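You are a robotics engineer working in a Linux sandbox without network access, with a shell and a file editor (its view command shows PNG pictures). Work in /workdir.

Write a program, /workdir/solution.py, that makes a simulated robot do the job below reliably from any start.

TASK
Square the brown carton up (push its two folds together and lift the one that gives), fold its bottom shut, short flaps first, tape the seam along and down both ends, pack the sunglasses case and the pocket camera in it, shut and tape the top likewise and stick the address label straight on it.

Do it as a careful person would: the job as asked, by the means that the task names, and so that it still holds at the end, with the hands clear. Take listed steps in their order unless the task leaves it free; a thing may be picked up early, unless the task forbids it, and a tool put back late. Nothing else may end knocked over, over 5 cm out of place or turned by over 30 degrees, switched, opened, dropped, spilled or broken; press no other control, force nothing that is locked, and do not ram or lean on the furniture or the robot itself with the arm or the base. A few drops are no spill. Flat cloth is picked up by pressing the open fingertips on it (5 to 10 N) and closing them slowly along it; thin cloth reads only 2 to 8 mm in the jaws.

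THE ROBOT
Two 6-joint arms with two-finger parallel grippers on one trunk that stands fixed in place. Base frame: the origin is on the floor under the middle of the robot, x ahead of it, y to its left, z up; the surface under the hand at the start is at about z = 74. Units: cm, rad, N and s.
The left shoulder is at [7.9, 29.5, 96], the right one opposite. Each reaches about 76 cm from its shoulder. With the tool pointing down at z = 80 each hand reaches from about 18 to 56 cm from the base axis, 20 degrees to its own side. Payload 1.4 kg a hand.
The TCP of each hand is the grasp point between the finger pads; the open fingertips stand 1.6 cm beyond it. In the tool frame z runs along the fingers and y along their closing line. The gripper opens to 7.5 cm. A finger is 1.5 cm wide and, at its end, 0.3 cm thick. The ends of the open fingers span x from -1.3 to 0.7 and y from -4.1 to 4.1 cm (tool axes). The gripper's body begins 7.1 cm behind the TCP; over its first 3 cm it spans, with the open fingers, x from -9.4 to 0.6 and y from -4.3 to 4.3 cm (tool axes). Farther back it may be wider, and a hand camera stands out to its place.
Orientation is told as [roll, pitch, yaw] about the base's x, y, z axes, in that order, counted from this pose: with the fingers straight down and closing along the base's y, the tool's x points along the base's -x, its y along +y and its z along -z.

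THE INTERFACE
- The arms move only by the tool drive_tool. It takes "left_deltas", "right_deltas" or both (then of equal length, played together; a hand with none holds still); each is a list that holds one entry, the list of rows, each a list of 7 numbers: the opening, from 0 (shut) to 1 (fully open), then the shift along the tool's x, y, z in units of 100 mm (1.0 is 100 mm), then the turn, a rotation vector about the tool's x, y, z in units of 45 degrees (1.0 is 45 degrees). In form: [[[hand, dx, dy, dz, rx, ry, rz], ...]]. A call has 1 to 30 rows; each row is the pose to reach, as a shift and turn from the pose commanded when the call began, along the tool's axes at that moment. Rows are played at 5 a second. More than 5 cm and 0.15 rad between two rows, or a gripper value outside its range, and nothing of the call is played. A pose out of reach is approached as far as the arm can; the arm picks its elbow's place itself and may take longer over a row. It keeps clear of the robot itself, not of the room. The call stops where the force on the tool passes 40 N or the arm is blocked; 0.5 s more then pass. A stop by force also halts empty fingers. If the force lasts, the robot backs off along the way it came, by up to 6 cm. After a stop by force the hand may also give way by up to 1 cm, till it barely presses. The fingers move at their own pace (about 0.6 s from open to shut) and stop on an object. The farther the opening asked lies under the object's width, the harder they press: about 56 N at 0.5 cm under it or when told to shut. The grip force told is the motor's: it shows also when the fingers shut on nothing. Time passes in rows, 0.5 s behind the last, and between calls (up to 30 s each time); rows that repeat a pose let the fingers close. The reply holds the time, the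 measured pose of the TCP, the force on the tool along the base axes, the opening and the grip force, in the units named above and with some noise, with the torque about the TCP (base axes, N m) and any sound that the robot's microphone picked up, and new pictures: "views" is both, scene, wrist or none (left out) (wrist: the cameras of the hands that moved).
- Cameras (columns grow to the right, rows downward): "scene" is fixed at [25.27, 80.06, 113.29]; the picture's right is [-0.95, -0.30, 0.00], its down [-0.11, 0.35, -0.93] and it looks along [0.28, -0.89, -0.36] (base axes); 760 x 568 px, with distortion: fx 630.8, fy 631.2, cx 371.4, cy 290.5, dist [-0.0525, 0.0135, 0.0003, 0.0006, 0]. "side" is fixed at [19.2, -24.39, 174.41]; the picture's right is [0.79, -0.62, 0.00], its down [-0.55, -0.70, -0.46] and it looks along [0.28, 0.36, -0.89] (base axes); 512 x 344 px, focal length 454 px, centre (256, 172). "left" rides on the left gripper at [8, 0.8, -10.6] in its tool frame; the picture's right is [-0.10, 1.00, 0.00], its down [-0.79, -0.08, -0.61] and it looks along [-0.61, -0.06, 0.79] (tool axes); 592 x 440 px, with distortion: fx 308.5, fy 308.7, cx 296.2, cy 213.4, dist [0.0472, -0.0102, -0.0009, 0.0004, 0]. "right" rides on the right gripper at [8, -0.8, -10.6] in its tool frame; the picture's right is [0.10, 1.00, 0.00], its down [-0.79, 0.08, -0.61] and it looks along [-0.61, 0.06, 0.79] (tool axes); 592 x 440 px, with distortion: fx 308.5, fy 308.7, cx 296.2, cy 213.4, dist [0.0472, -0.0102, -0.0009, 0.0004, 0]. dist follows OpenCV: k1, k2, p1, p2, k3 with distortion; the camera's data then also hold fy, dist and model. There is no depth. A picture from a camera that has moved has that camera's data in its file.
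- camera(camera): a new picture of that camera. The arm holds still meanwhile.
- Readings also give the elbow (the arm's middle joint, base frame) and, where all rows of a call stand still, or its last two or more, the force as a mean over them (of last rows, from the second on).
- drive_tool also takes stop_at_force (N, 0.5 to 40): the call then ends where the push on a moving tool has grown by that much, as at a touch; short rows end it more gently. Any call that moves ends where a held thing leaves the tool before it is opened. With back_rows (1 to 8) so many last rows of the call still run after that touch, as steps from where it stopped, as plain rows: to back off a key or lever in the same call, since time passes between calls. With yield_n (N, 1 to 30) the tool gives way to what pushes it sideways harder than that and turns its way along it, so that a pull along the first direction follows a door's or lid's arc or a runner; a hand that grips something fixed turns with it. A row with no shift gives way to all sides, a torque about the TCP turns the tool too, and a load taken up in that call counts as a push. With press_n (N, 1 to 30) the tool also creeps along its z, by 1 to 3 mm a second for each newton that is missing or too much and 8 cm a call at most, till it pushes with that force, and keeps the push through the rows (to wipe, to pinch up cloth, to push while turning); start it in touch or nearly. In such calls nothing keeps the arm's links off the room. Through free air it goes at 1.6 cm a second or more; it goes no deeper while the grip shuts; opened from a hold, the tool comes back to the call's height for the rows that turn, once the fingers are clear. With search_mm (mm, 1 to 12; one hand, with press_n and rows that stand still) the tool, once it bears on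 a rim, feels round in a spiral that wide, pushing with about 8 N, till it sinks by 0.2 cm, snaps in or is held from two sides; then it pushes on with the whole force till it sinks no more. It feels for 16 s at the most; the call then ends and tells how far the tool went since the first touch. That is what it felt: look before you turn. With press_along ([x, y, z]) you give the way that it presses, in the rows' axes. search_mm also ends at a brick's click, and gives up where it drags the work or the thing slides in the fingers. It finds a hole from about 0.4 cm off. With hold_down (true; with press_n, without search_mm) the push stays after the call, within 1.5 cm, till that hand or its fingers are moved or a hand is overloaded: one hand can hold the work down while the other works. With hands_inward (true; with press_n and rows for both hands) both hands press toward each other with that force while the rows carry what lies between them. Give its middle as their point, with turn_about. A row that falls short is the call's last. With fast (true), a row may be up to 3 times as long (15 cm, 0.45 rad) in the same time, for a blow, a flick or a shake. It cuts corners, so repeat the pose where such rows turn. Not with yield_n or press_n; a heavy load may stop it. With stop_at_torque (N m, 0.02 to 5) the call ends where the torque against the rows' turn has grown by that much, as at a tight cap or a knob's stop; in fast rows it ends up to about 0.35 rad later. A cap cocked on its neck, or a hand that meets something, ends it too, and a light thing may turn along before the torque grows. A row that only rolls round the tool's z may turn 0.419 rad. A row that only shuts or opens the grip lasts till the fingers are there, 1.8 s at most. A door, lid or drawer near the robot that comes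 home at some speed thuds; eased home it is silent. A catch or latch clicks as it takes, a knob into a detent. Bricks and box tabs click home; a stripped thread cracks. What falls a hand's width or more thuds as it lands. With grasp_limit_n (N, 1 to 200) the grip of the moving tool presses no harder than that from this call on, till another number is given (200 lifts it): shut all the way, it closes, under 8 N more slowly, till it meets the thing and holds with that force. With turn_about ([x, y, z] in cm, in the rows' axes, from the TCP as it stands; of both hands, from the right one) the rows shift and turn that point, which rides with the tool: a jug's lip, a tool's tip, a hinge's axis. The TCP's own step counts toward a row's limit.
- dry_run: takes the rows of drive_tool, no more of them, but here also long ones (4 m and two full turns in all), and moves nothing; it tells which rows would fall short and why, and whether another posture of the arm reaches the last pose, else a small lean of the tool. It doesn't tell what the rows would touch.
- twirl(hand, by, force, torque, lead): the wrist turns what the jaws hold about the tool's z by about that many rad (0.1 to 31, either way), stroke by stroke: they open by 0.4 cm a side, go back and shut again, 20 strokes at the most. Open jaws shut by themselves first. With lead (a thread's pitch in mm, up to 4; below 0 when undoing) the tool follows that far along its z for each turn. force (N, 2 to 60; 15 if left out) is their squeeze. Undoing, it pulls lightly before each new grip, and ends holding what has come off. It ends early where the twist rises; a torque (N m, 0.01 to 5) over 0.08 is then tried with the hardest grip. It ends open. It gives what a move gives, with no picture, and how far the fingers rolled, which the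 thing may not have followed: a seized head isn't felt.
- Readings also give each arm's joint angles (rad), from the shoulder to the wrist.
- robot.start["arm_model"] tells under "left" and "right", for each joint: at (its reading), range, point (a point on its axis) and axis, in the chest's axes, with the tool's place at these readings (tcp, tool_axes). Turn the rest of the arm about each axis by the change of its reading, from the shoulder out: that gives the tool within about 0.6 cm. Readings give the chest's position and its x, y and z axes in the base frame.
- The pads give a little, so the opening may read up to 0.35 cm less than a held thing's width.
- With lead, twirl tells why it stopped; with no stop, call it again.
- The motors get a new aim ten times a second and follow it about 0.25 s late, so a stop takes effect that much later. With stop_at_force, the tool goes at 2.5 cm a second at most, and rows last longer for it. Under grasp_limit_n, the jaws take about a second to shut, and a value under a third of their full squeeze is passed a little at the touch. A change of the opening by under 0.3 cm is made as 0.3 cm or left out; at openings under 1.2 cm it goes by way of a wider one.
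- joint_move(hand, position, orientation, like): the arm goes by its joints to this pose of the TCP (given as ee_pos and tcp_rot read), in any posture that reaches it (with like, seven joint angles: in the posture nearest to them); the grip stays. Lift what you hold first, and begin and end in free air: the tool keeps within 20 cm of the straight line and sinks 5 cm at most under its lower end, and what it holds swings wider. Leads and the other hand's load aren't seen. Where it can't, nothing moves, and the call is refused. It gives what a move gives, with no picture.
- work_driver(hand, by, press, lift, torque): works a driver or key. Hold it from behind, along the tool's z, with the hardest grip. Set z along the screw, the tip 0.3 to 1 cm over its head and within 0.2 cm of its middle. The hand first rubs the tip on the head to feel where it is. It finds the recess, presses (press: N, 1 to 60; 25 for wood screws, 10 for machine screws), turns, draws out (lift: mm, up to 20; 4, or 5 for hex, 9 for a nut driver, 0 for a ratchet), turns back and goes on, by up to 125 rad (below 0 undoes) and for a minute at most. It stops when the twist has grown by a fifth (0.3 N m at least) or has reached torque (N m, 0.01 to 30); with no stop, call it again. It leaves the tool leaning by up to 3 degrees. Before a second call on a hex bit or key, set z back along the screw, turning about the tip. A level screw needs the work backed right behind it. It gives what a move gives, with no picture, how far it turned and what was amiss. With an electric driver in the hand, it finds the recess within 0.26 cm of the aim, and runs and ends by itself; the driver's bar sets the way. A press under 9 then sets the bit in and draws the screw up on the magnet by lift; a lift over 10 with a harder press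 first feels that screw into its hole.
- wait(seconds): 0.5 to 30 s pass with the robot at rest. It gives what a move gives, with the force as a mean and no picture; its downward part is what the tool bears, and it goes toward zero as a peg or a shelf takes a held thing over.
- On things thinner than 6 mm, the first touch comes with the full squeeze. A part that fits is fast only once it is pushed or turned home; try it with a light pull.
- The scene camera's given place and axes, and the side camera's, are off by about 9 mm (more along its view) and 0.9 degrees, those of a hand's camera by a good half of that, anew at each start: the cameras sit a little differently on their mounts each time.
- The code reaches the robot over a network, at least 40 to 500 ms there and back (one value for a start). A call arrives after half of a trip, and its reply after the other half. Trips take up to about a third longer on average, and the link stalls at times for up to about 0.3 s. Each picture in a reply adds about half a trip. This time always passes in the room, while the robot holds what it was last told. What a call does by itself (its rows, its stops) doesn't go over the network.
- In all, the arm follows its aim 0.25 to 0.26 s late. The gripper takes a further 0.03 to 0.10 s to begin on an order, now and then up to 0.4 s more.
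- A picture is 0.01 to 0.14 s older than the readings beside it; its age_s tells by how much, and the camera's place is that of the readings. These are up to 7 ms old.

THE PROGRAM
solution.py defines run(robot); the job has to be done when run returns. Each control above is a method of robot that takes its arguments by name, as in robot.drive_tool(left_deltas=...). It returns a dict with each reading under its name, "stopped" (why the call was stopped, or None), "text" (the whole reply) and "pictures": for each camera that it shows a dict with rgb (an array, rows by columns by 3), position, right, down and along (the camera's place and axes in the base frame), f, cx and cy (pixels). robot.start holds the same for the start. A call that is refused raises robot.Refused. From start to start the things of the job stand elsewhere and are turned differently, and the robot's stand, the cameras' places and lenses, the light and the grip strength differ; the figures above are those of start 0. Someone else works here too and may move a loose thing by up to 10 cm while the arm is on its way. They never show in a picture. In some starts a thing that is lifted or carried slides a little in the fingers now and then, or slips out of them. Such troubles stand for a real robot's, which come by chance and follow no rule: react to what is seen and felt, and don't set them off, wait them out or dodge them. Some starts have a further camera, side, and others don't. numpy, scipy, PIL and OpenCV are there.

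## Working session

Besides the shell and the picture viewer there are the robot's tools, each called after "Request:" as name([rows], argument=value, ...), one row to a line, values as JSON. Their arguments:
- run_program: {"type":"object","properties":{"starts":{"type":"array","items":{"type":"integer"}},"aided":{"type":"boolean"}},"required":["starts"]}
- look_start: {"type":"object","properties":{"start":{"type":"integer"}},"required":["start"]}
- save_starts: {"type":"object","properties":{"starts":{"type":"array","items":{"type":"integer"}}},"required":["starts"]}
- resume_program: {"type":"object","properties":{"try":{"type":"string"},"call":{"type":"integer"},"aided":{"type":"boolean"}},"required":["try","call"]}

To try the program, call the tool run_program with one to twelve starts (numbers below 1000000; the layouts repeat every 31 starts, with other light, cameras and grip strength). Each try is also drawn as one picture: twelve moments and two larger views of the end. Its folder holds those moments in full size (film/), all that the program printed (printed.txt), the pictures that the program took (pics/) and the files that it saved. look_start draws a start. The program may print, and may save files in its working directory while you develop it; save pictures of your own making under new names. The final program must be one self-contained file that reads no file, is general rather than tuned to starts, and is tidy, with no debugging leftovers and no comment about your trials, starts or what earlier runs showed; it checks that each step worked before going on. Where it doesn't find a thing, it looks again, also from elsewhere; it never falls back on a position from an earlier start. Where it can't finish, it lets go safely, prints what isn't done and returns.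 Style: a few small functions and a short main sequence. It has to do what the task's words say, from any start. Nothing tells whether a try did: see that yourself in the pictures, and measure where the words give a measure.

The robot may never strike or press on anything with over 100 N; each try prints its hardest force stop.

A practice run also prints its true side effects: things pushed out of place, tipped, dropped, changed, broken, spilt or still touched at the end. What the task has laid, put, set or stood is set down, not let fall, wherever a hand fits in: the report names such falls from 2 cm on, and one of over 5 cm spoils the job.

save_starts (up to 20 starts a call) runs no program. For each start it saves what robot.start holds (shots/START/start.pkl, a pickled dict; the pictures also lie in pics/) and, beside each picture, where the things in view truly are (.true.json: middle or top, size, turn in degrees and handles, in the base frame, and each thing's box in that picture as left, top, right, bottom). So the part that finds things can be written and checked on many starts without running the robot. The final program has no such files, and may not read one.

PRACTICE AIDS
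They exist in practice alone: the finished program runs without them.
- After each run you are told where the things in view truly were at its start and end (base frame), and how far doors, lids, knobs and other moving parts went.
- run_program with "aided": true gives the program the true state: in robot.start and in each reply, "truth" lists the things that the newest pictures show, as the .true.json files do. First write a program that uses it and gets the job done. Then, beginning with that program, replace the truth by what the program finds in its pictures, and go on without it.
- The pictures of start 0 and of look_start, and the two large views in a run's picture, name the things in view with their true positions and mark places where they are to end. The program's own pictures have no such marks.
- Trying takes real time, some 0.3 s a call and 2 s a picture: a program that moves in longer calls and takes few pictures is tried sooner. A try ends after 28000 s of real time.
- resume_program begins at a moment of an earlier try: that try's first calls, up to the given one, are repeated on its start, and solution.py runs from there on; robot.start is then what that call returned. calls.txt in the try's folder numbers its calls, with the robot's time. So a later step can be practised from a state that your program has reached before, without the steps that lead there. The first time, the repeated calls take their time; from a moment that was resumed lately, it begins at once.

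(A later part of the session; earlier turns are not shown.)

View /workdir/tmp/sheet0.jpg

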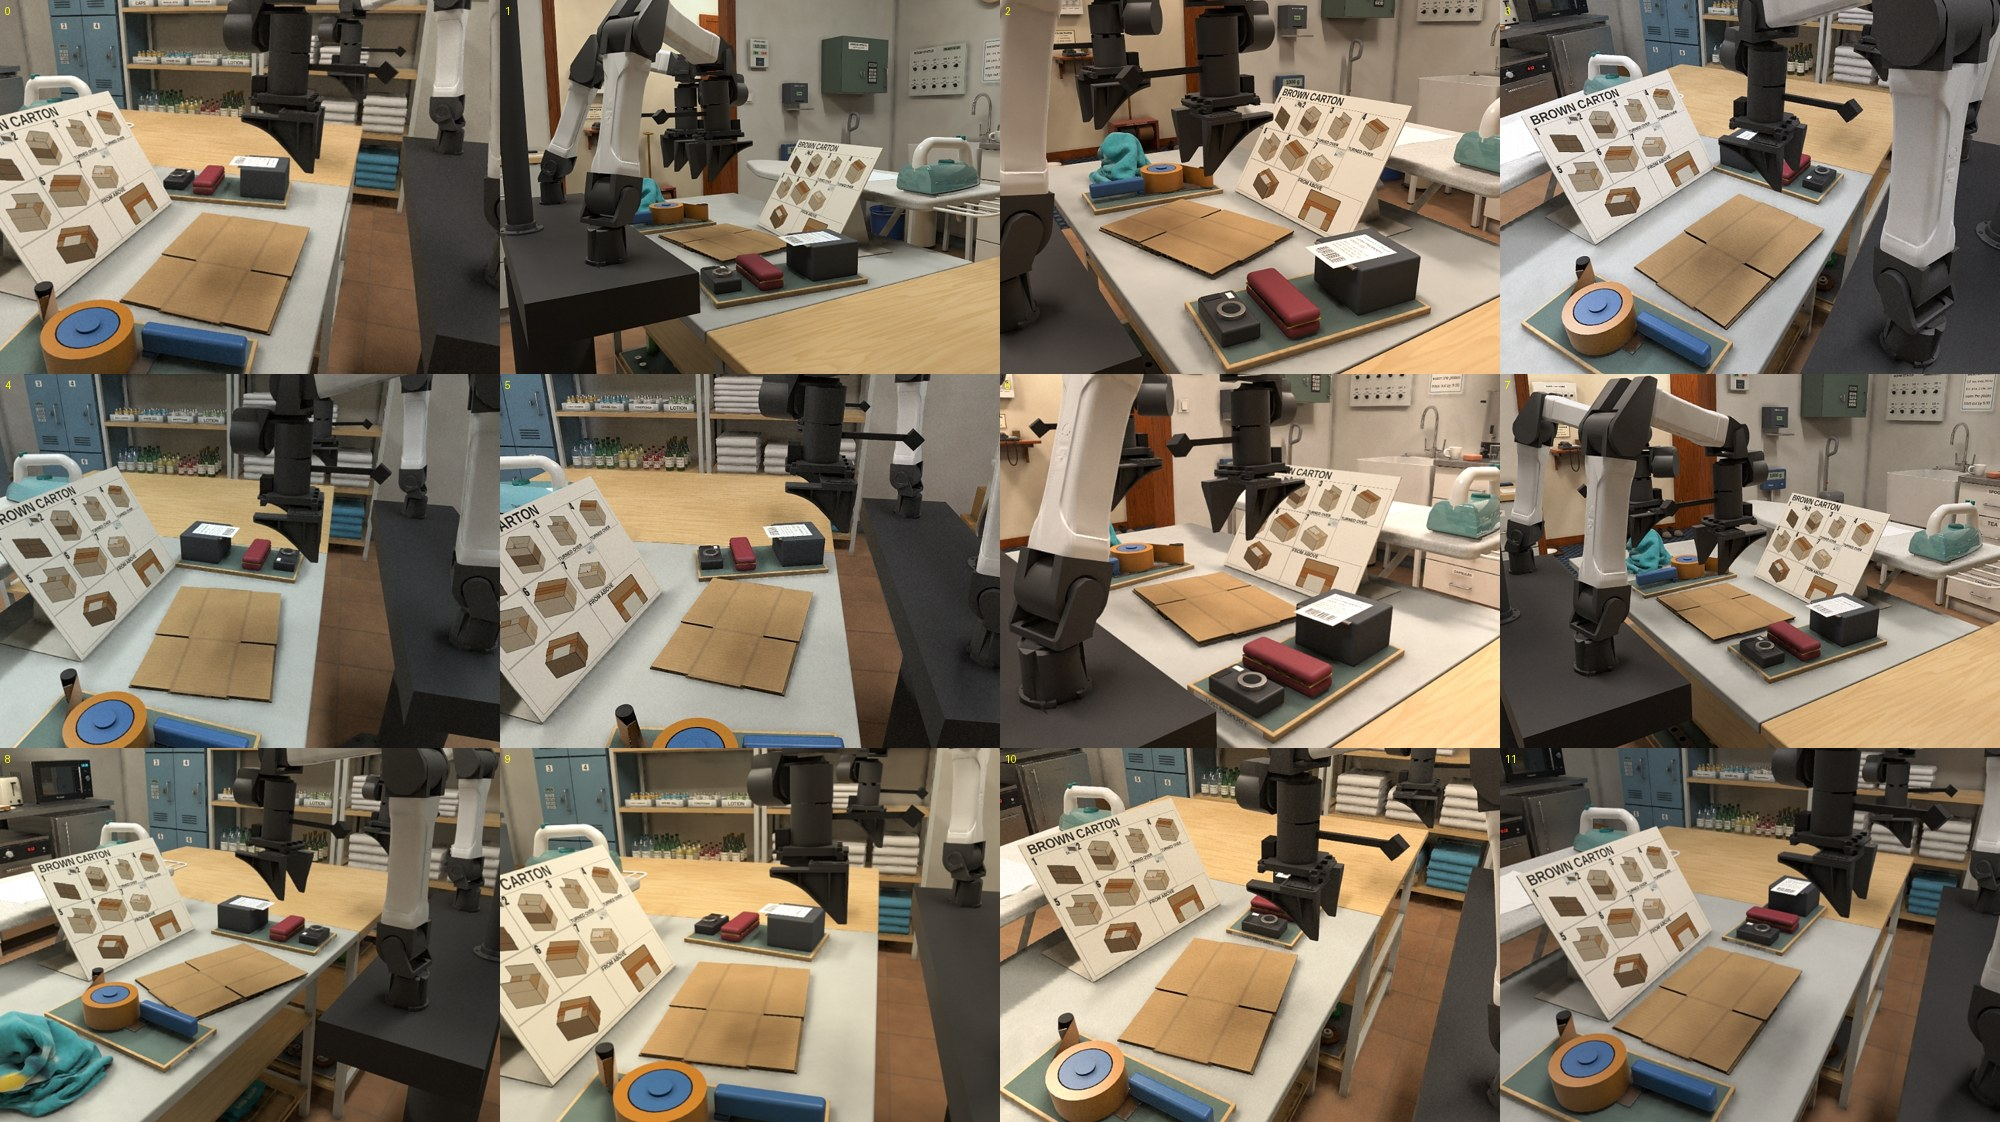

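View /workdir/tmp/sheet1.jpg

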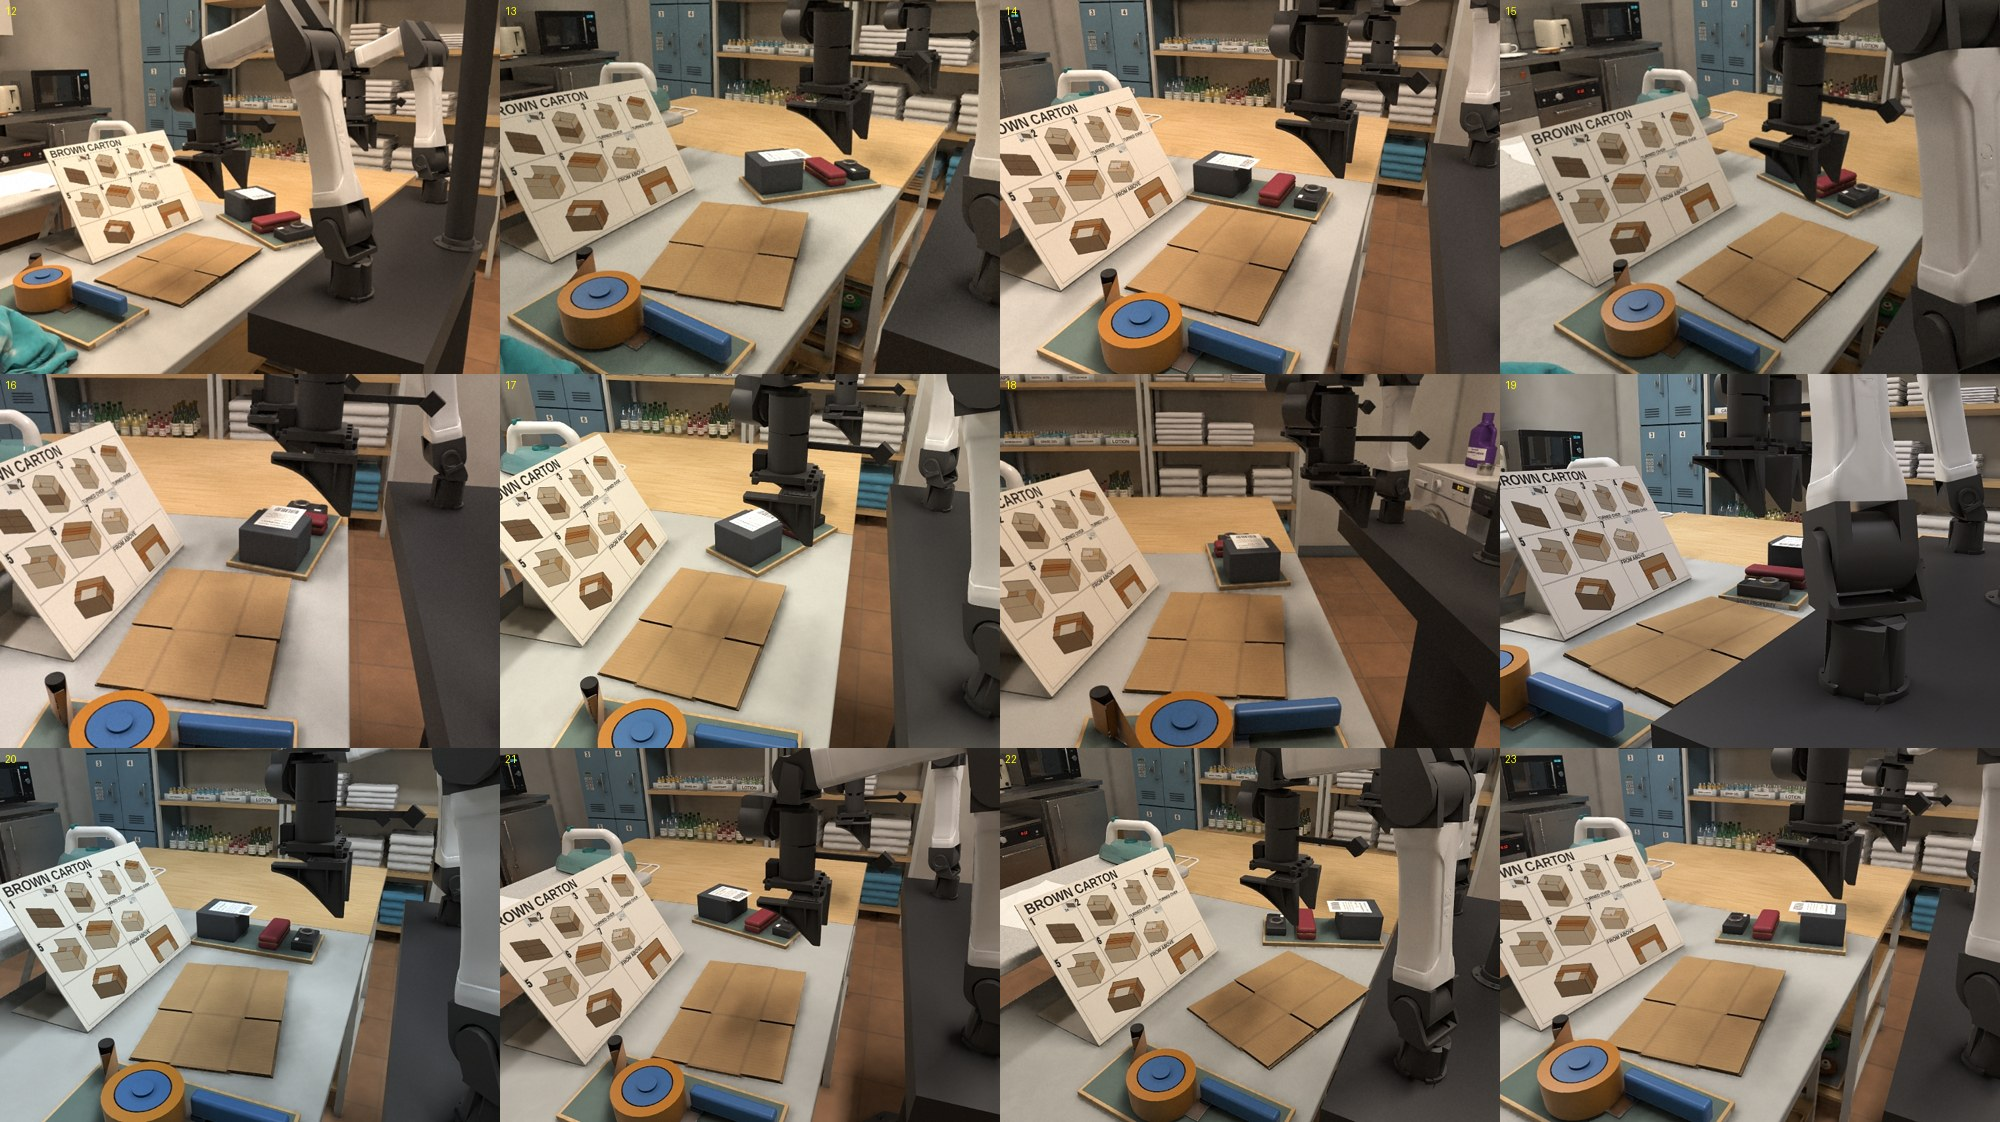

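View /workdir/tmp/sheet2.jpg

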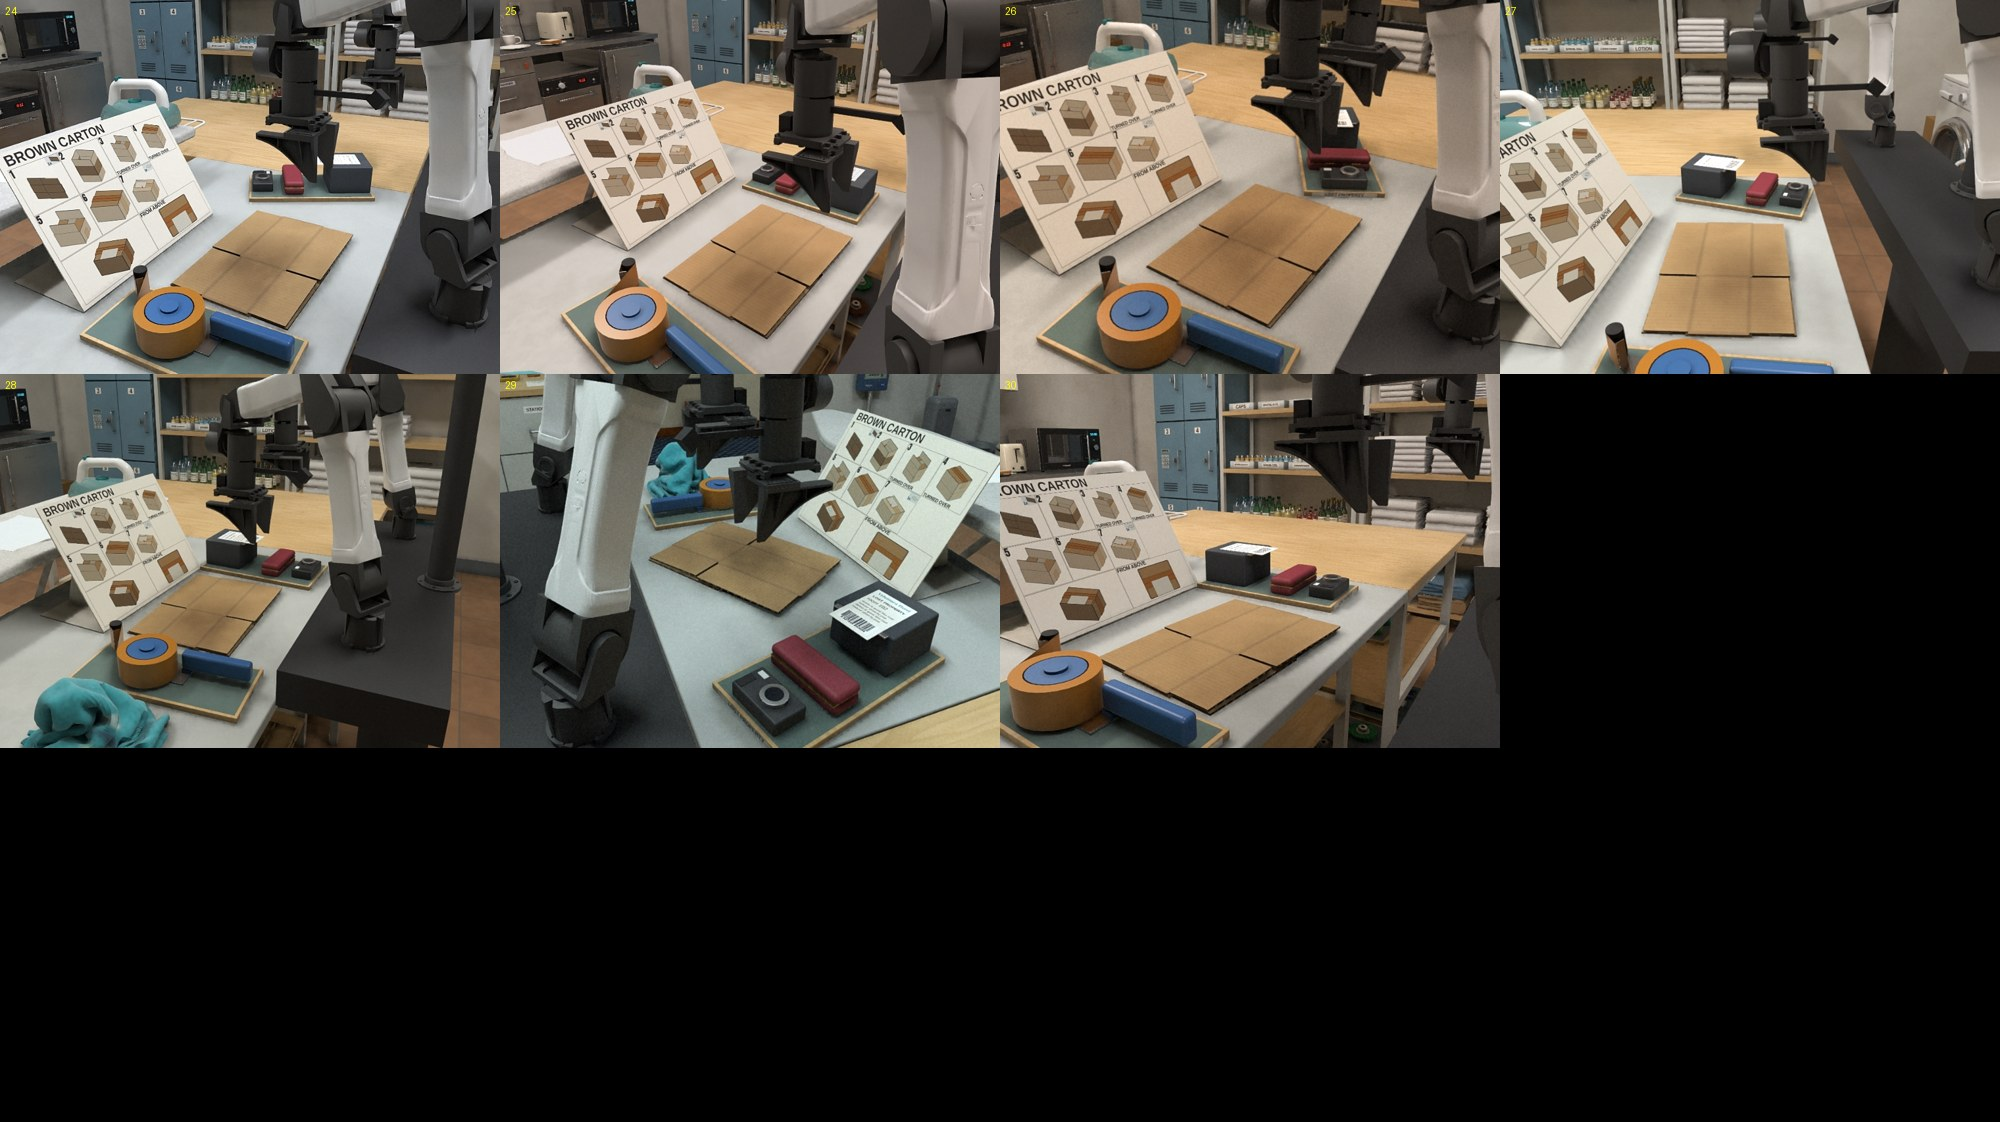

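```bash
cd /workdir; python3 -c "
from PIL import Image
im=Image.open('shots/26/pics/000_scene.png').crop((0,70,350,430)).resize((1050,1080),Image.LANCZOS); im.save('tmp/a.png')
W=Image.new('RGB',(1600,1200))
W.paste(Image.open('shots/13/pics/000_scene.png').crop((0,360,400,568)).resize((800,416),Image.LANCZOS),(0,0))
W.paste(Image.open('shots/2/pics/000_scene.png').crop((110,200,370,335)).resize((800,416),Image.LANCZOS),(800,0))
W.paste(Image.open('shots/0/pics/000_left.png').crop((392,60,592,290)).resize((680,782),Image.LANCZOS),(0,416))
W.paste(Image.open('shots/6/pics/000_side.png').resize((900,605),Image.LANCZOS),(700,416))
W.save('tmp/b.png')
"
```

```text
(no output)
```

View /workdir/tmp/a.png

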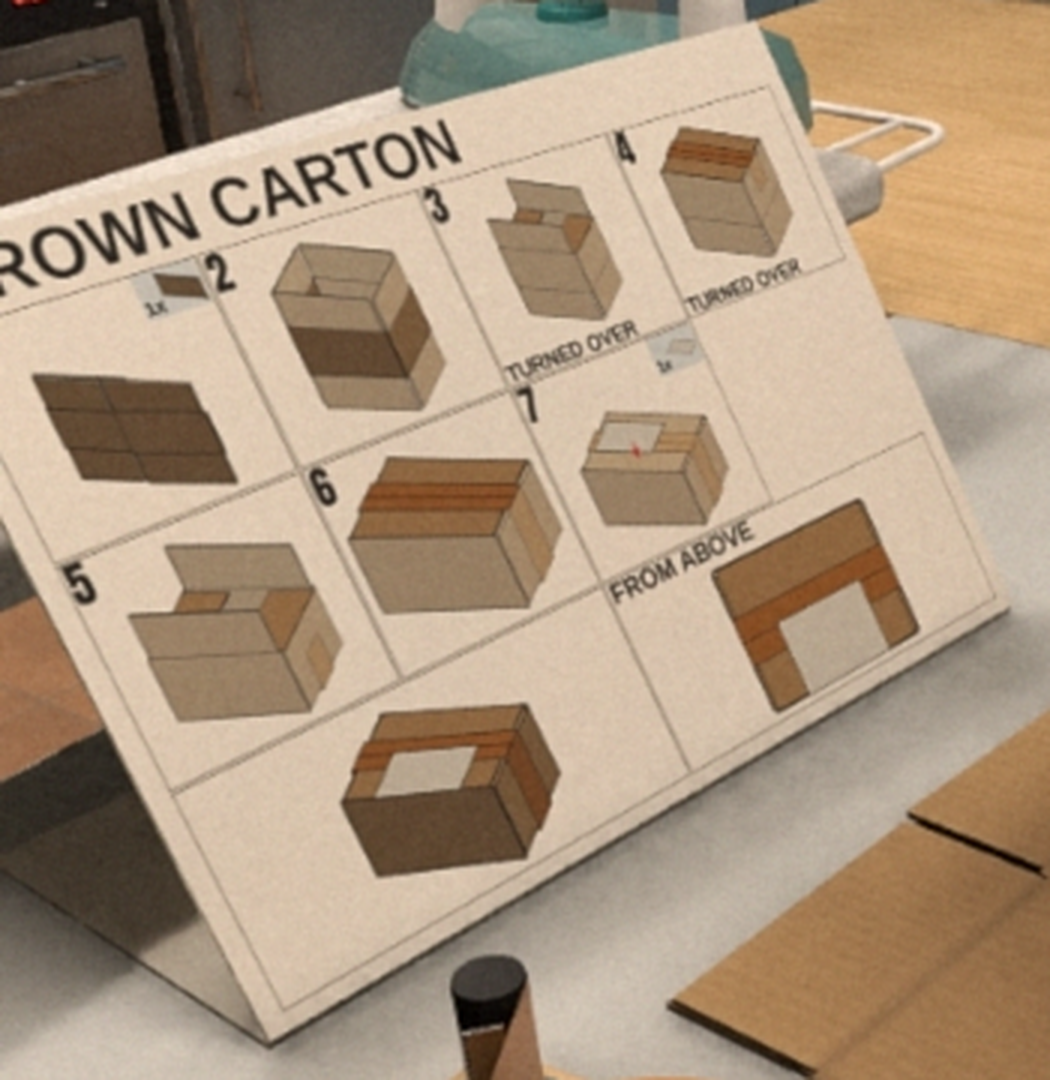

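View /workdir/tmp/b.png

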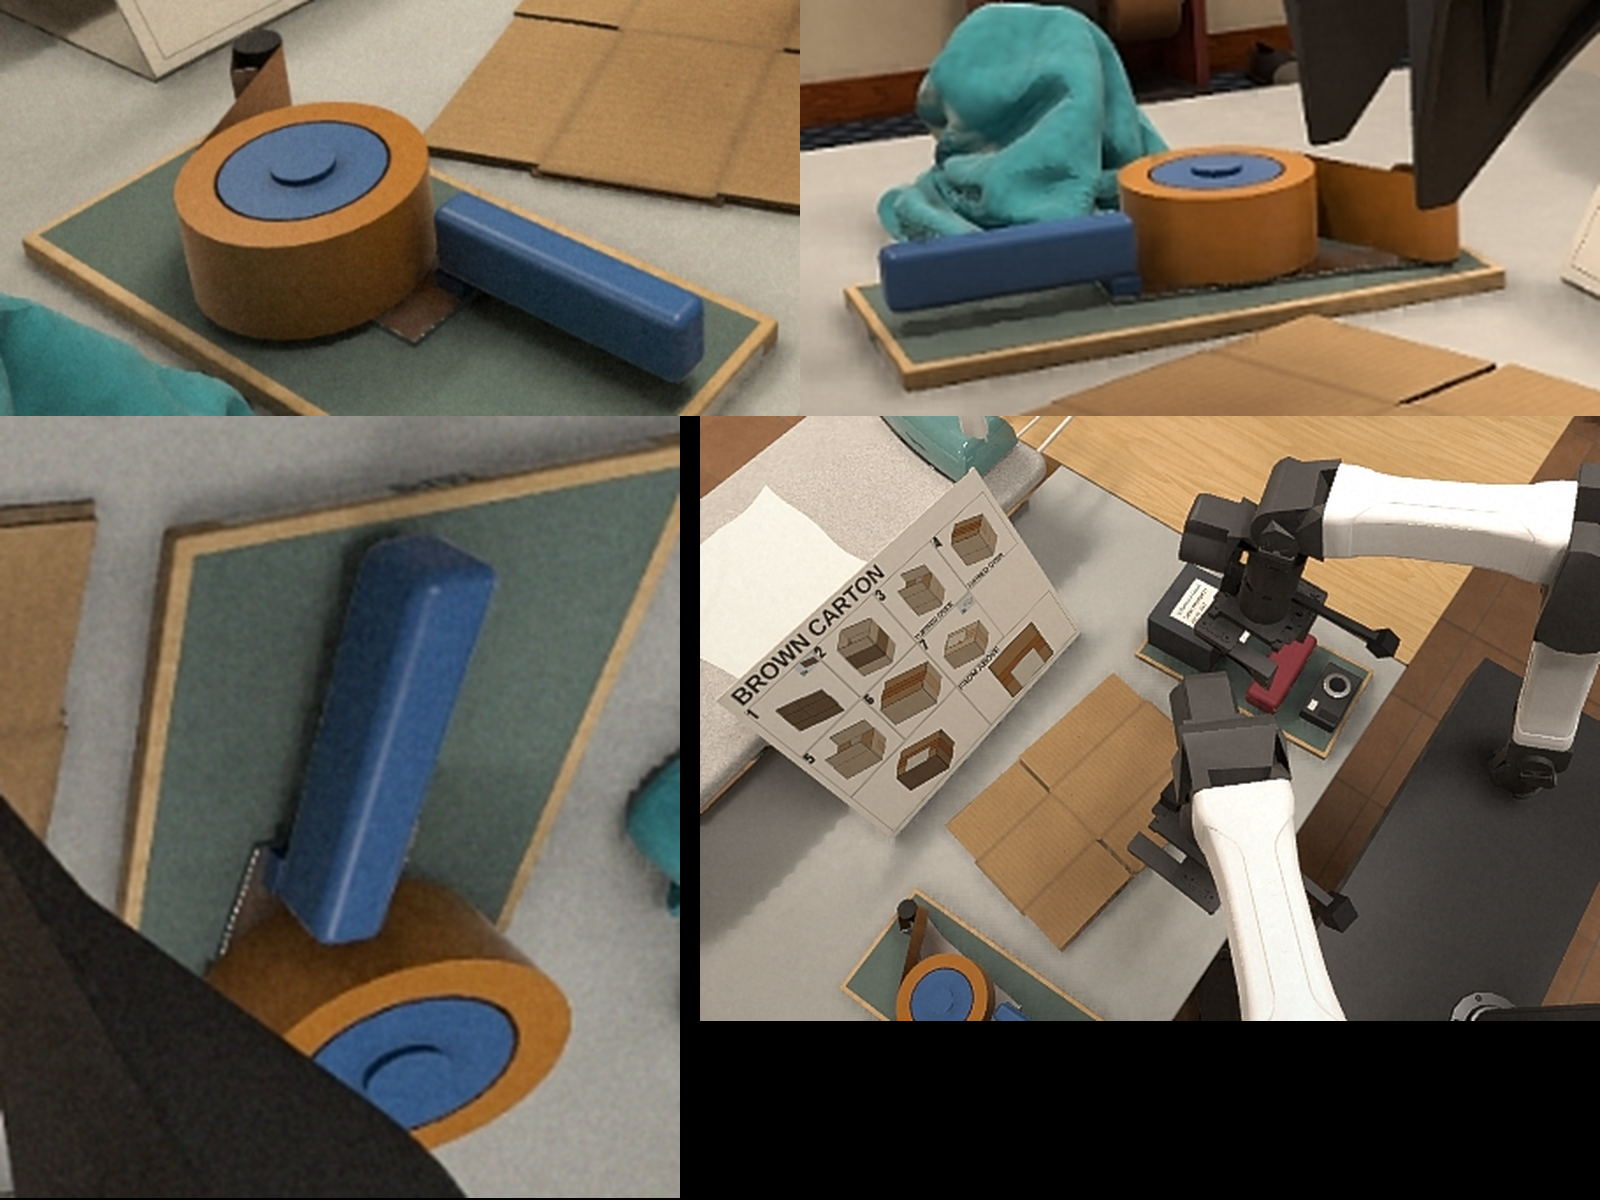

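```bash
mkdir -p /workdir/dev && cd /workdir
cat > dev/lib0.py <<'EOF'
import pickle, time
import numpy as np
import cv2
from scipy.spatial.transform import Rotation as Rot

R0 = np.diag([-1.0, 1.0, -1.0])
np.set_printoptions(precision=2, suppress=True, linewidth=200)

def unit(v):
    v = np.asarray(v, float); return v / np.linalg.norm(v)
def rot(axis, deg):
    return Rot.from_rotvec(unit(axis) * np.radians(deg)).as_matrix()
def frame(z, x=None, y=None):
    z = unit(z)
    if x is not None:
        x = unit(np.asarray(x, float) - z * np.dot(x, z)); y = np.cross(z, x)
    else:
        y = unit(np.asarray(y, float) - z * np.dot(y, z)); x = np.cross(y, z)
    return np.column_stack([x, y, z])
def rpy2R(r):
    return Rot.from_euler('xyz', r).as_matrix() @ R0
def R2rpy(R):
    return Rot.from_matrix(R @ R0).as_euler('xyz')

class Rig:
    def __init__(s, robot):
        s.robot = robot; s.last = robot.start; s.n = 0
        s.cmd = {h: s.pose(h) for h in ('left', 'right')}
        s.grip = {h: min(1, s.last[h + '_gripper_width'] / 7.5) for h in ('left', 'right')}
        s.log = []
    def pose(s, h):
        return np.array(s.last[h + '_ee_pos'], float), rpy2R(s.last[h + '_tcp_rot'])
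    def force(s, h):
        return np.array(s.last[h + '_contact_force'], float)
    def call(s, name, **kw):
        r = getattr(s.robot, name)(**kw); s.n += 1
        if 'left_ee_pos' in r: s.last = r
        s.log.append((name, {k: v for k, v in r.items() if k != 'pictures'}, {h: s.cmd[h] for h in s.cmd}))
        return r
    def play(s, paths, **kw):
        """paths: {hand: [(p,R,g),...]}"""
        n = max(len(v) for v in paths.values())
        paths = {h: v + [v[-1]] * (n - len(v)) for h, v in paths.items()}
        views = kw.pop('views', None)
        for i in range(0, n, 30):
            a = {}
            for h, v in paths.items():
                p0, Rr = s.cmd[h]
                a[h + '_deltas'] = [[[float(g), *map(float, Rr.T @ (p - p0) / 10), *map(float, Rot.from_matrix(Rr.T @ R).as_rotvec() / (np.pi / 4))] for p, R, g in v[i:i + 30]]]
            if views and i + 30 >= n: a['views'] = views
            r = s.call('drive_tool', **a, **kw)
            for h, v in paths.items():
                p, R, g = v[i:i + 30][-1]
                s.cmd[h] = (p, R); s.grip[h] = g
            if r['stopped']:
                print('STOPPED', r['stopped'])
                for h in paths: s.cmd[h] = s.pose(h)
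                break
        return r
    def seg(s, a, b, step, turn):
        n = int(np.ceil(max(np.linalg.norm(b[0] - a[0]) / step, Rot.from_matrix(a[1].T @ b[1]).magnitude() / turn, 1) - 1e-6))
        return n
    def move(s, left=None, right=None, step=3.5, turn=0.14, hold=0, **kw):
        """each: list of (p,R,g) waypoints (None = keep)"""
        W = {h: ([w] if isinstance(w, tuple) else w) for h, w in (('left', left), ('right', right)) if w is not None}
        m = max(len(w) for w in W.values())
        cur = {h: (*s.cmd[h], s.grip[h]) for h in W}; paths = {h: [] for h in W}
        for k in range(m):
            nxt = {}
            for h, w in W.items():
                t = tuple(w[min(k, len(w) - 1)]) + (None,) * 3
                nxt[h] = (cur[h][0] if t[0] is None else np.array(t[0], float), cur[h][1] if t[1] is None else t[1], cur[h][2] if t[2] is None else t[2])
            n = max(s.seg(cur[h], nxt[h], step, turn) for h in W)
            for h in W:
                rv = Rot.from_matrix(cur[h][1].T @ nxt[h][1]).as_rotvec()
                for i in range(1, n + 1):
                    f = i / n
                    paths[h].append((cur[h][0] + f * (nxt[h][0] - cur[h][0]), cur[h][1] @ Rot.from_rotvec(rv * f).as_matrix(), nxt[h][2]))
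            cur = nxt
        for h in W: paths[h] += [paths[h][-1]] * hold
        return s.play(paths, **kw)
    def show(s, tag=''):
        out = f"[{s.n}] t={s.last['clock']:.1f} {tag}"
        for h in ('left', 'right'):
            p, R = s.pose(h); c, Rc = s.cmd[h]
            out += f" | {h[0].upper()} p{p} e{p - c} er{np.degrees(Rot.from_matrix(R @ Rc.T).as_rotvec()).round(1)} F{s.force(h)} w{s.last[h + '_gripper_width']}"
        print(out)
    def cam(s, c):
        r = s.call('camera', camera=c)
        return r['pictures'][c]
    def truth(s, r=None):
        r = r or s.last
        return {t['name']: t for t in (r.get('truth') or [])}
    def save(s):
        pickle.dump(s.log, open('log.pkl', 'wb'))

def look_pose(h, cam_pos, target, up=(0, 0, 1)):
    """tool pose for which the hand camera sits at cam_pos and looks at target; up: direction tool x leans to"""
    sg = 1 if h == 'left' else -1
    c = np.array([8, 0.8 * sg, -10.6]); al = unit([-0.61, -0.06 * sg, 0.79])
    A = frame(al, x=[1, 0, 0]); B = frame(np.array(target, float) - np.array(cam_pos, float), x=up)
    R = B @ A.T
    return np.array(cam_pos, float) - R @ c, R
EOF
cat > dev/kin.py <<'EOF'
import pickle, numpy as np
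from scipy.spatial.transform import Rotation as Rot
from scipy.optimize import least_squares
M = pickle.load(open('/workdir/shots/0/start.pkl','rb'))['arm_model']
IDX=[0,1,3,4,5,6]
def rodr(a,t):
    K=np.array([[0,-a[2],a[1]],[a[2],0,-a[0]],[-a[1],a[0],0]]); return np.eye(3)+np.sin(t)*K+(1-np.cos(t))*K@K
def fk(h,q,full=False):
    m=M[h]; R=np.eye(3); t=np.zeros(3); pts=[];ax=[]
    for j,i in enumerate(IDX):
        a=np.array(m['axis'][i]);a/=np.linalg.norm(a); p=np.array(m['point'][i])+[0,0,96]
        pts.append(R@p+t); ax.append(R@a)
        Q=rodr(a,q[j]-m['at'][i]); t=R@(p-Q@p)+t; R=R@Q
    P=R@(np.array(m['tcp'])+[0,0,96])+t; RR=R@np.array(m['tool_axes']).T
    return (P,RR,np.array(pts),np.array(ax)) if full else (P,RR)
def rng(h): return np.array([M[h]['range'][i] for i in IDX])
def ik(h,p,R,q0=None,it=60):
    lo,hi=rng(h).T
    q=np.array([M[h]['at'][i] for i in IDX]) if q0 is None else np.array(q0,float)
    for k in range(it):
        P,RR,pts,ax=fk(h,q,True)
        e=np.r_[p-P,20*Rot.from_matrix(R@RR.T).as_rotvec()]
        if np.linalg.norm(e)<0.01: break
        J=np.vstack([np.cross(ax,P-pts).T,20*ax.T])
        dq=np.linalg.solve(J.T@J+1.0*np.eye(6),J.T@e)
        dq*=min(1,0.3/np.abs(dq).max())
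        q=np.clip(q+dq,lo,hi)
    return q,np.linalg.norm(e),np.minimum(q-lo,hi-q).min()
EOF
cat > dev/e1.py <<'EOF'
def run(robot):
    g = Rig(robot)
    print(robot.start.keys()); print(type(robot.start.get('truth')))
    print(robot.start.get('truth'))
    T = g.truth()
    gun = np.array(T['blue tape gun']['centre'])
    tip = gun + [13, -3, 0]
    for cp, tg, up in [((tip + [-8, -3, 26]), tip + [6, -3, 0], (-1, 0, 0)), (tip + [-20, -12, 20], tip + [6, 3, 0], (-1, 0, 0)), (tip + [-12, 14, 20], tip + [4, -4, 0], (-1, 0, 0)), (gun + [-12, 0, 32], gun + [10, 0, 0], (-1, 0, 0))]:
        p, R = look_pose('left', cp, tg, up)
        print(p, R2rpy(R))
        r = g.move(left=(p, R), hold=2, views='wrist'); g.show()
    print(r['text']); print(r.keys())
    lab = np.array(T['address label']['centre'])
    for cp, tg, up in [((lab + [-12, 0, 26]), lab + [8, 0, 0], (-1, 0, 0)), (lab + [-2, -20, 14], lab + [6, 6, 0], (0, -1, 1))]:
        p, R = look_pose('right', cp, tg, up)
        print(p, R2rpy(R))
        r = g.move(right=(p, R), hold=2, views='wrist'); g.show()
    g.save()
EOF
cat dev/lib0.py dev/e1.py > solution.py
```

```text
(no output)
```

Request:
run_program(starts=[3], aided=true)

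```text
start 3: the program ran to its end; ended at 13 s after 6 calls; force stops 0; side effects: none; picture: runs/003_start3/film.png
truly, at the start (base frame, cm): brown carton middle [42.8, 20.1, 74.2], turned -99.0 degrees; sunglasses case middle [43.6, -20.8, 77.1], turned -95.0 degrees; brown carton inside top [38.4, 20.8, 81.3], turned -99.0 degrees; pocket camera middle [35.3, -20.1, 76.9], turned -95.0 degrees; address label middle [55.3, -21.7, 82.7], turned -95.0 degrees; brown carton back bottom flap middle [32.2, 7.6, 75.1], turned to 0.0 degrees (shut 90.0, open 0.0); brown carton front bottom flap middle [34.3, 21.4, 74.2], turned to 0.0 degrees (shut 90.0, open 0.0); brown carton left bottom flap middle [35.1, 24.3, 74.8], turned to 0.0 degrees (shut 90.0, open 0.0); brown carton back wall middle [40.7, 6.3, 75.1], turned to 178.0 degrees (shut 90.0, open 0.0); brown carton left wall middle [43.3, 23.1, 74.8], turned to 2.0 degrees (shut 90.0, open 0.0); brown carton back top flap middle [49.2, 5.0, 75.1], turned to 0.0 degrees (shut 90.0, open 0.0); brown carton front top flap middle [51.3, 18.8, 74.2], turned to 0.0 degrees (shut 90.0, open 0.0); brown carton left top flap middle [51.4, 21.8, 74.8], turned to 0.0 degrees (shut 90.0, open 0.0); brown carton right top flap middle [48.4, 2.0, 74.4], turned to -0.0 degrees (shut 90.0, open 0.0); blue tape gun middle [45.5, 41.0, 78.1], turned 0.0 degrees; tape gun board middle [46.2, 41.0, 74.6], turned -90.0 degrees
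truly, at the end (base frame, cm): brown carton middle [42.8, 20.1, 74.2], turned -99.0 degrees; sunglasses case middle [43.6, -20.8, 77.1], turned -95.0 degrees; brown carton inside top [38.4, 20.8, 81.3], turned -99.0 degrees; pocket camera middle [35.3, -20.1, 76.9], turned -95.0 degrees; address label middle [55.3, -21.7, 82.7], turned -95.0 degrees; label feeder middle [57.9, -21.9, 78.9], turned -95.0 degrees; lost property board middle [48.1, -21.2, 74.6], turned -95.0 degrees; brown carton left bottom flap middle [35.1, 24.3, 74.8], turned to 0.0 degrees (shut 90.0, open 0.0); brown carton front bottom flap middle [34.3, 21.4, 74.2], turned to 0.0 degrees (shut 90.0, open 0.0); blue tape gun middle [45.5, 41.0, 78.1], turned 0.0 degrees; brown carton left wall middle [43.3, 23.1, 74.8], turned to 2.0 degrees (shut 90.0, open 0.0); tape gun board middle [46.2, 41.0, 74.6], turned -90.0 degrees; brown carton left top flap middle [51.4, 21.8, 74.8], turned to 0.0 degrees (shut 90.0, open 0.0); brown carton back bottom flap middle [32.2, 7.6, 75.1], turned to 0.0 degrees (shut 90.0, open 0.0); brown carton front top flap middle [51.3, 18.8, 74.2], turned to 0.0 degrees (shut 90.0, open 0.0); brown carton back wall middle [40.7, 6.3, 75.1], turned to 178.0 degrees (shut 90.0, open 0.0)
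truly, parts that move: brown carton back bottom flap turns from 90 (shut) to 0 (open) degrees: 0 at the start, 0 to 0 on the way, 0 at the end; brown carton front bottom flap turns from 90 (shut) to 0 (open) degrees: 0 at the start, 0 to 0 on the way, 0 at the end; brown carton left bottom flap turns from 90 (shut) to 0 (open) degrees: 0 at the start, 0 to 0 on the way, 0 at the end; brown carton back wall turns from 90 (shut) to 0 (open) degrees: 178 at the start, 178 to 178 on the way, 178 at the end; brown carton left wall turns from 90 (shut) to 0 (open) degrees: 2 at the start, 2 to 2 on the way, 2 at the end; brown carton back top flap turns from 90 (shut) to 0 (open) degrees: 0 at the start, 0 to 0 on the way, 0 at the end; brown carton front top flap turns from 90 (shut) to 0 (open) degrees: 0 at the start, 0 to 0 on the way, 0 at the end; brown carton left top flap turns from 90 (shut) to 0 (open) degrees: 0 at the start, 0 to 0 on the way, 0 at the end
0.5] w7.49
[47.99 31.6  90.64] [ 0.72 -0.12 -0.09]
[2] t=4.2  | L p[36.54 22.88 91.98] e[-11.45  -8.72   1.34] er[-2.3 -4.4  0. ] F[ 1.7 -0.2 -0.5] w7.49 | R p[ 27.13 -44.87  99.89] e[-0.01 -0.01  0.01] er[0. 0. 0.] F[-0.5  1.   0. ] w7.49
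[53.17 44.3  89.54] [-0.66  0.09 -0.08]
[3] t=7.3  | L p[41.6  35.62 90.72] e[-11.57  -8.68   1.18] er[-1.2 -5.   0.2] F[-3.9 -2.2 -0.2] w7.49 | R p[ 27.13 -44.87  99.89] e[-0.01 -0.01  0.01] er[0. 0. 0.] F[ 0.8 -0.6  0. ] w7.49
[40.92 41.01 99.05] [ 0.08  0.05 -0.  ]
[4] t=9.6  | L p[28.91 32.63 99.34] e[-12.01  -8.38   0.29] er[-2.1 -4.6 -0.1] F[-0.2  1.1  0.3] w7.49 | R p[ 27.13 -44.86  99.89] e[-0.01  0.    0.01] er[0. 0. 0.] F[-0.1 -0.8 -0.1] w7.49
clock: 9.6
left_ee_pos: [28.91, 32.63, 99.34]
left_tcp_rot: [0.04, -0.026, -0.002]
left_contact_force: [-0.2, 1.1, 0.3]
left_mean force: [0.93, 0.57, 0.6]
left_torque: [-0.02, 0.04, -0.04]
left_gripper_width: 7.49
left_grip_force: 0.1
left_joint angles: [-0.073, -0.017, 0.0, 1.785, 1.344, 1.609, -0.075]
left_elbow: [7.49, 30.13, 122.41]
right_ee_pos: [27.13, -44.86, 99.89]
right_tcp_rot: [-0.016, -0.004, -0.009]
right_contact_force: [-0.1, -0.8, -0.1]
right_mean force: [-0.44, -0.15, -0.07]
right_torque: [0.0, 0.03, -0.01]
right_gripper_width: 7.49
right_grip_force: 0.2
right_joint angles: [-0.522, 0.082, 0.0, 1.665, 1.384, 1.583, -0.513]
right_elbow: [9.59, -32.08, 122.28]
left joints allow a turn about the tool's z of: [2.094, -2.269]
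chest position: [-0.0, 0.01, 96.0]
chest axes: [[1.0, 0.0, 0.0], [0.0, 1.0, 0.0], [0.0, 0.0, 1.0]]
dict_keys(['stopped', 'text', 'clock', 'left_ee_pos', 'left_tcp_rot', 'left_contact_force', 'left_mean force', 'left_torque', 'left_gripper_width', 'left_grip_force', 'left_joint angles', 'left_elbow', 'right_ee_pos', 'right_tcp_rot', 'right_contact_force', 'right_mean force', 'right_torque', 'right_gripper_width', 'right_grip_force', 'right_joint angles', 'right_elbow', "left joints allow a turn about the tool's z of", 'chest position', 'chest axes', 'truth', 'pictures'])
[ 51.3  -21.71  98.07] [-0.08  0.   -0.  ]
[5] t=11.9  | L p[28.91 32.64 99.35] e[-12.01  -8.37   0.3 ] er[-2.1 -4.6 -0.1] F[1.1 0.1 0.9] w7.49 | R p[ 43.79 -28.65  98.44] e[-7.51 -6.94  0.37] er[ 1.5 -0.5  0.1] F[-2.8 -0.7 -0.8] w7.49
[ 56.87 -30.36  90.72] [-1.83  1.05  2.34]
[6] t=12.8  | L p[28.91 32.64 99.35] e[-12.01  -8.37   0.3 ] er[-2.1 -4.6 -0.1] F[-0.7 -0.1 -0.6] w7.49 | R p[ 43.9  -28.63  98.41] e[-12.97   1.73   7.69] er[-91.8 -81.5 107. ] F[0.1 0.1 0.7] w7.49
```

```bash
cd /workdir; ls runs/003_start3 runs/003_start3/pics; cat runs/003_start3/calls.txt | cut -c1-300; head -c 600 runs/003_start3/printed.txt; grep -n "^\[1\]" -B2 runs/003_start3/printed.txt | cut -c1-300; python3 -c "
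import pickle
L=pickle.load(open('runs/003_start3/log.pkl','rb'))
for i in (0,4,5): print(L[i][1]['text']);print()
"
```

```text
runs/003_start3:
calls.txt
film
film.png
log.pkl
pics
printed.txt
solution.py

runs/003_start3/pics:
000_left.json
000_left.png
000_right.json
000_right.png
000_scene.json
000_scene.png
000_side.json
000_side.png
001_left.json
001_left.png
002_left.json
002_left.png
003_left.json
003_left.png
005_left.json
005_left.png
006_right.json
006_right.png
007_right.json
007_right.png
1 1.9 s drive_tool
2 4.2 s drive_tool
3 7.3 s drive_tool
4 9.6 s drive_tool
5 11.9 s drive_tool
6 12.8 s drive_tool
dict_keys(['stopped', 'text', 'clock', 'left_ee_pos', 'left_tcp_rot', 'left_contact_force', 'left_torque', 'left_gripper_width', 'left_grip_force', 'left_joint angles', 'left_elbow', 'right_ee_pos', 'right_tcp_rot', 'right_contact_force', 'right_torque', 'right_gripper_width', 'right_grip_force', 'right_joint angles', 'right_elbow', 'chest position', 'chest axes', 'truth', 'pictures', 'arm_model'])
<class 'list'>
[{'name': 'brown carton', 'centre': [42.8, 20.1, 74.2], 'size': [20.0, 10.1, 0.4], 'yaw': -99.0, 'tilt': 0, 'foot_top_z': [74.0, 74.3]}, {'name': 'sunglasses case', 'centre': [43.6, -3-[{'name': 'brown carton', 'centre': [42.8, 20.1, 74.2], 'size': [20.0, 10.1, 0.4], 'yaw': -99.0, 'tilt': 0, 'foot_top_z': [74.0, 74.3]}, {'name': 'sunglasses case', 'centre': [43.6, -20.8, 77.1], 'size': [14.0, 5.2, 3.8], 'yaw': -95.0, 'tilt': 0, 'foot_top_z': [75.2, 79.0]}, {'name': 'brown carton
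4-[56.68 35.01 92.32] [ 0.08  0.16 -0.  ]
5:[1] t=1.9  | L p[44.8  26.38 94.23] e[-11.88  -8.63   1.91] er[-2.  -4.7  0.2] F[-5.1  0.9 -1.4] w7.49 | R p[ 27.13 -44.86  99.89] e[-0.01  0.    0.01] er[0. 0. 0.] F[ 0.7  0.  -0.5] w7.49
clock: 1.9
left_ee_pos: [44.8, 26.38, 94.23]
left_tcp_rot: [0.04, 0.08, 0.0]
left_contact_force: [-5.1, 0.9, -1.4]
left_torque: [-0.04, -0.07, 0.02]
left_gripper_width: 7.49
left_grip_force: 0.1
left_joint angles: [0.096, 0.764, 0.0, 0.937, 1.524, 1.604, 0.096]
left_elbow: [26.19, 28.0, 115.09]
left hand out of reach, approached as far as the arm can: row 6 (row 6: joint 4 at its end (1 is at the shoulder); short by 1.2 cm and 0.017 rad)
right_ee_pos: [27.13, -44.86, 99.89]
right_tcp_rot: [-0.016, -0.004, -0.009]
right_contact_force: [0.7, 0.0, -0.5]
right_torque: [0.02, -0.02, -0.02]
right_gripper_width: 7.49
right_grip_force: 0.1
right_joint angles: [-0.522, 0.082, 0.0, 1.665, 1.384, 1.583, -0.513]
right_elbow: [9.59, -32.08, 122.28]
left joints allow a turn about the tool's z of: [2.094, -1.92]
chest position: [-0.0, 0.01, 96.0]
chest axes: [[1.0, 0.0, 0.0], [0.0, 1.0, 0.0], [0.0, 0.0, 1.0]]

clock: 11.9
left_ee_pos: [28.91, 32.64, 99.35]
left_tcp_rot: [0.04, -0.026, -0.002]
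left_contact_force: [1.1, 0.1, 0.9]
left_torque: [0.03, -0.01, -0.01]
left_gripper_width: 7.49
left_grip_force: 0.0
left_joint angles: [-0.073, -0.017, 0.0, 1.785, 1.344, 1.607, -0.075]
left_elbow: [7.49, 30.13, 122.41]
right_ee_pos: [43.79, -28.65, 98.44]
right_tcp_rot: [-0.049, -0.009, 0.002]
right_contact_force: [-2.8, -0.7, -0.8]
right_torque: [0.04, -0.04, 0.05]
right_gripper_width: 7.49
right_grip_force: 0.0
right_joint angles: [0.052, 0.62, 0.0, 0.991, 1.525, 1.62, 0.049]
right_elbow: [23.28, -29.1, 117.51]
right hand out of reach, approached as far as the arm can: row 8 (row 8: joint 4 at its end (1 is at the shoulder); short by 3.4 cm and 0.017 rad)
right joints allow a turn about the tool's z of: [2.094, -2.094]
chest position: [-0.0, 0.01, 96.0]
chest axes: [[1.0, 0.0, 0.0], [0.0, 1.0, 0.0], [0.0, 0.0, 1.0]]

clock: 12.8
left_ee_pos: [28.91, 32.64, 99.35]
left_tcp_rot: [0.04, -0.026, -0.002]
left_contact_force: [-0.7, -0.1, -0.6]
left_torque: [-0.01, 0.01, 0.01]
left_gripper_width: 7.49
left_grip_force: 0.2
left_joint angles: [-0.073, -0.017, 0.0, 1.785, 1.344, 1.607, -0.075]
left_elbow: [7.49, 30.13, 122.41]
right_ee_pos: [43.9, -28.63, 98.41]
right_tcp_rot: [-0.049, -0.007, -0.007]
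right_contact_force: [0.1, 0.1, 0.7]
right_torque: [0.02, -0.05, -0.01]
right_gripper_width: 7.49
right_grip_force: 0.1
right_joint angles: [0.051, 0.628, 0.0, 0.977, 1.531, 1.62, 0.058]
right_elbow: [23.52, -29.1, 117.3]
right hand out of reach, approached as far as the arm can: row 1 (row 1: joint 4 at its end (1 is at the shoulder); short by 0.5 cm and 0.122 rad)
right joints allow a turn about the tool's z of: [2.094, -2.094]
chest position: [-0.0, 0.01, 96.0]
chest axes: [[1.0, 0.0, 0.0], [0.0, 1.0, 0.0], [0.0, 0.0, 1.0]]
```

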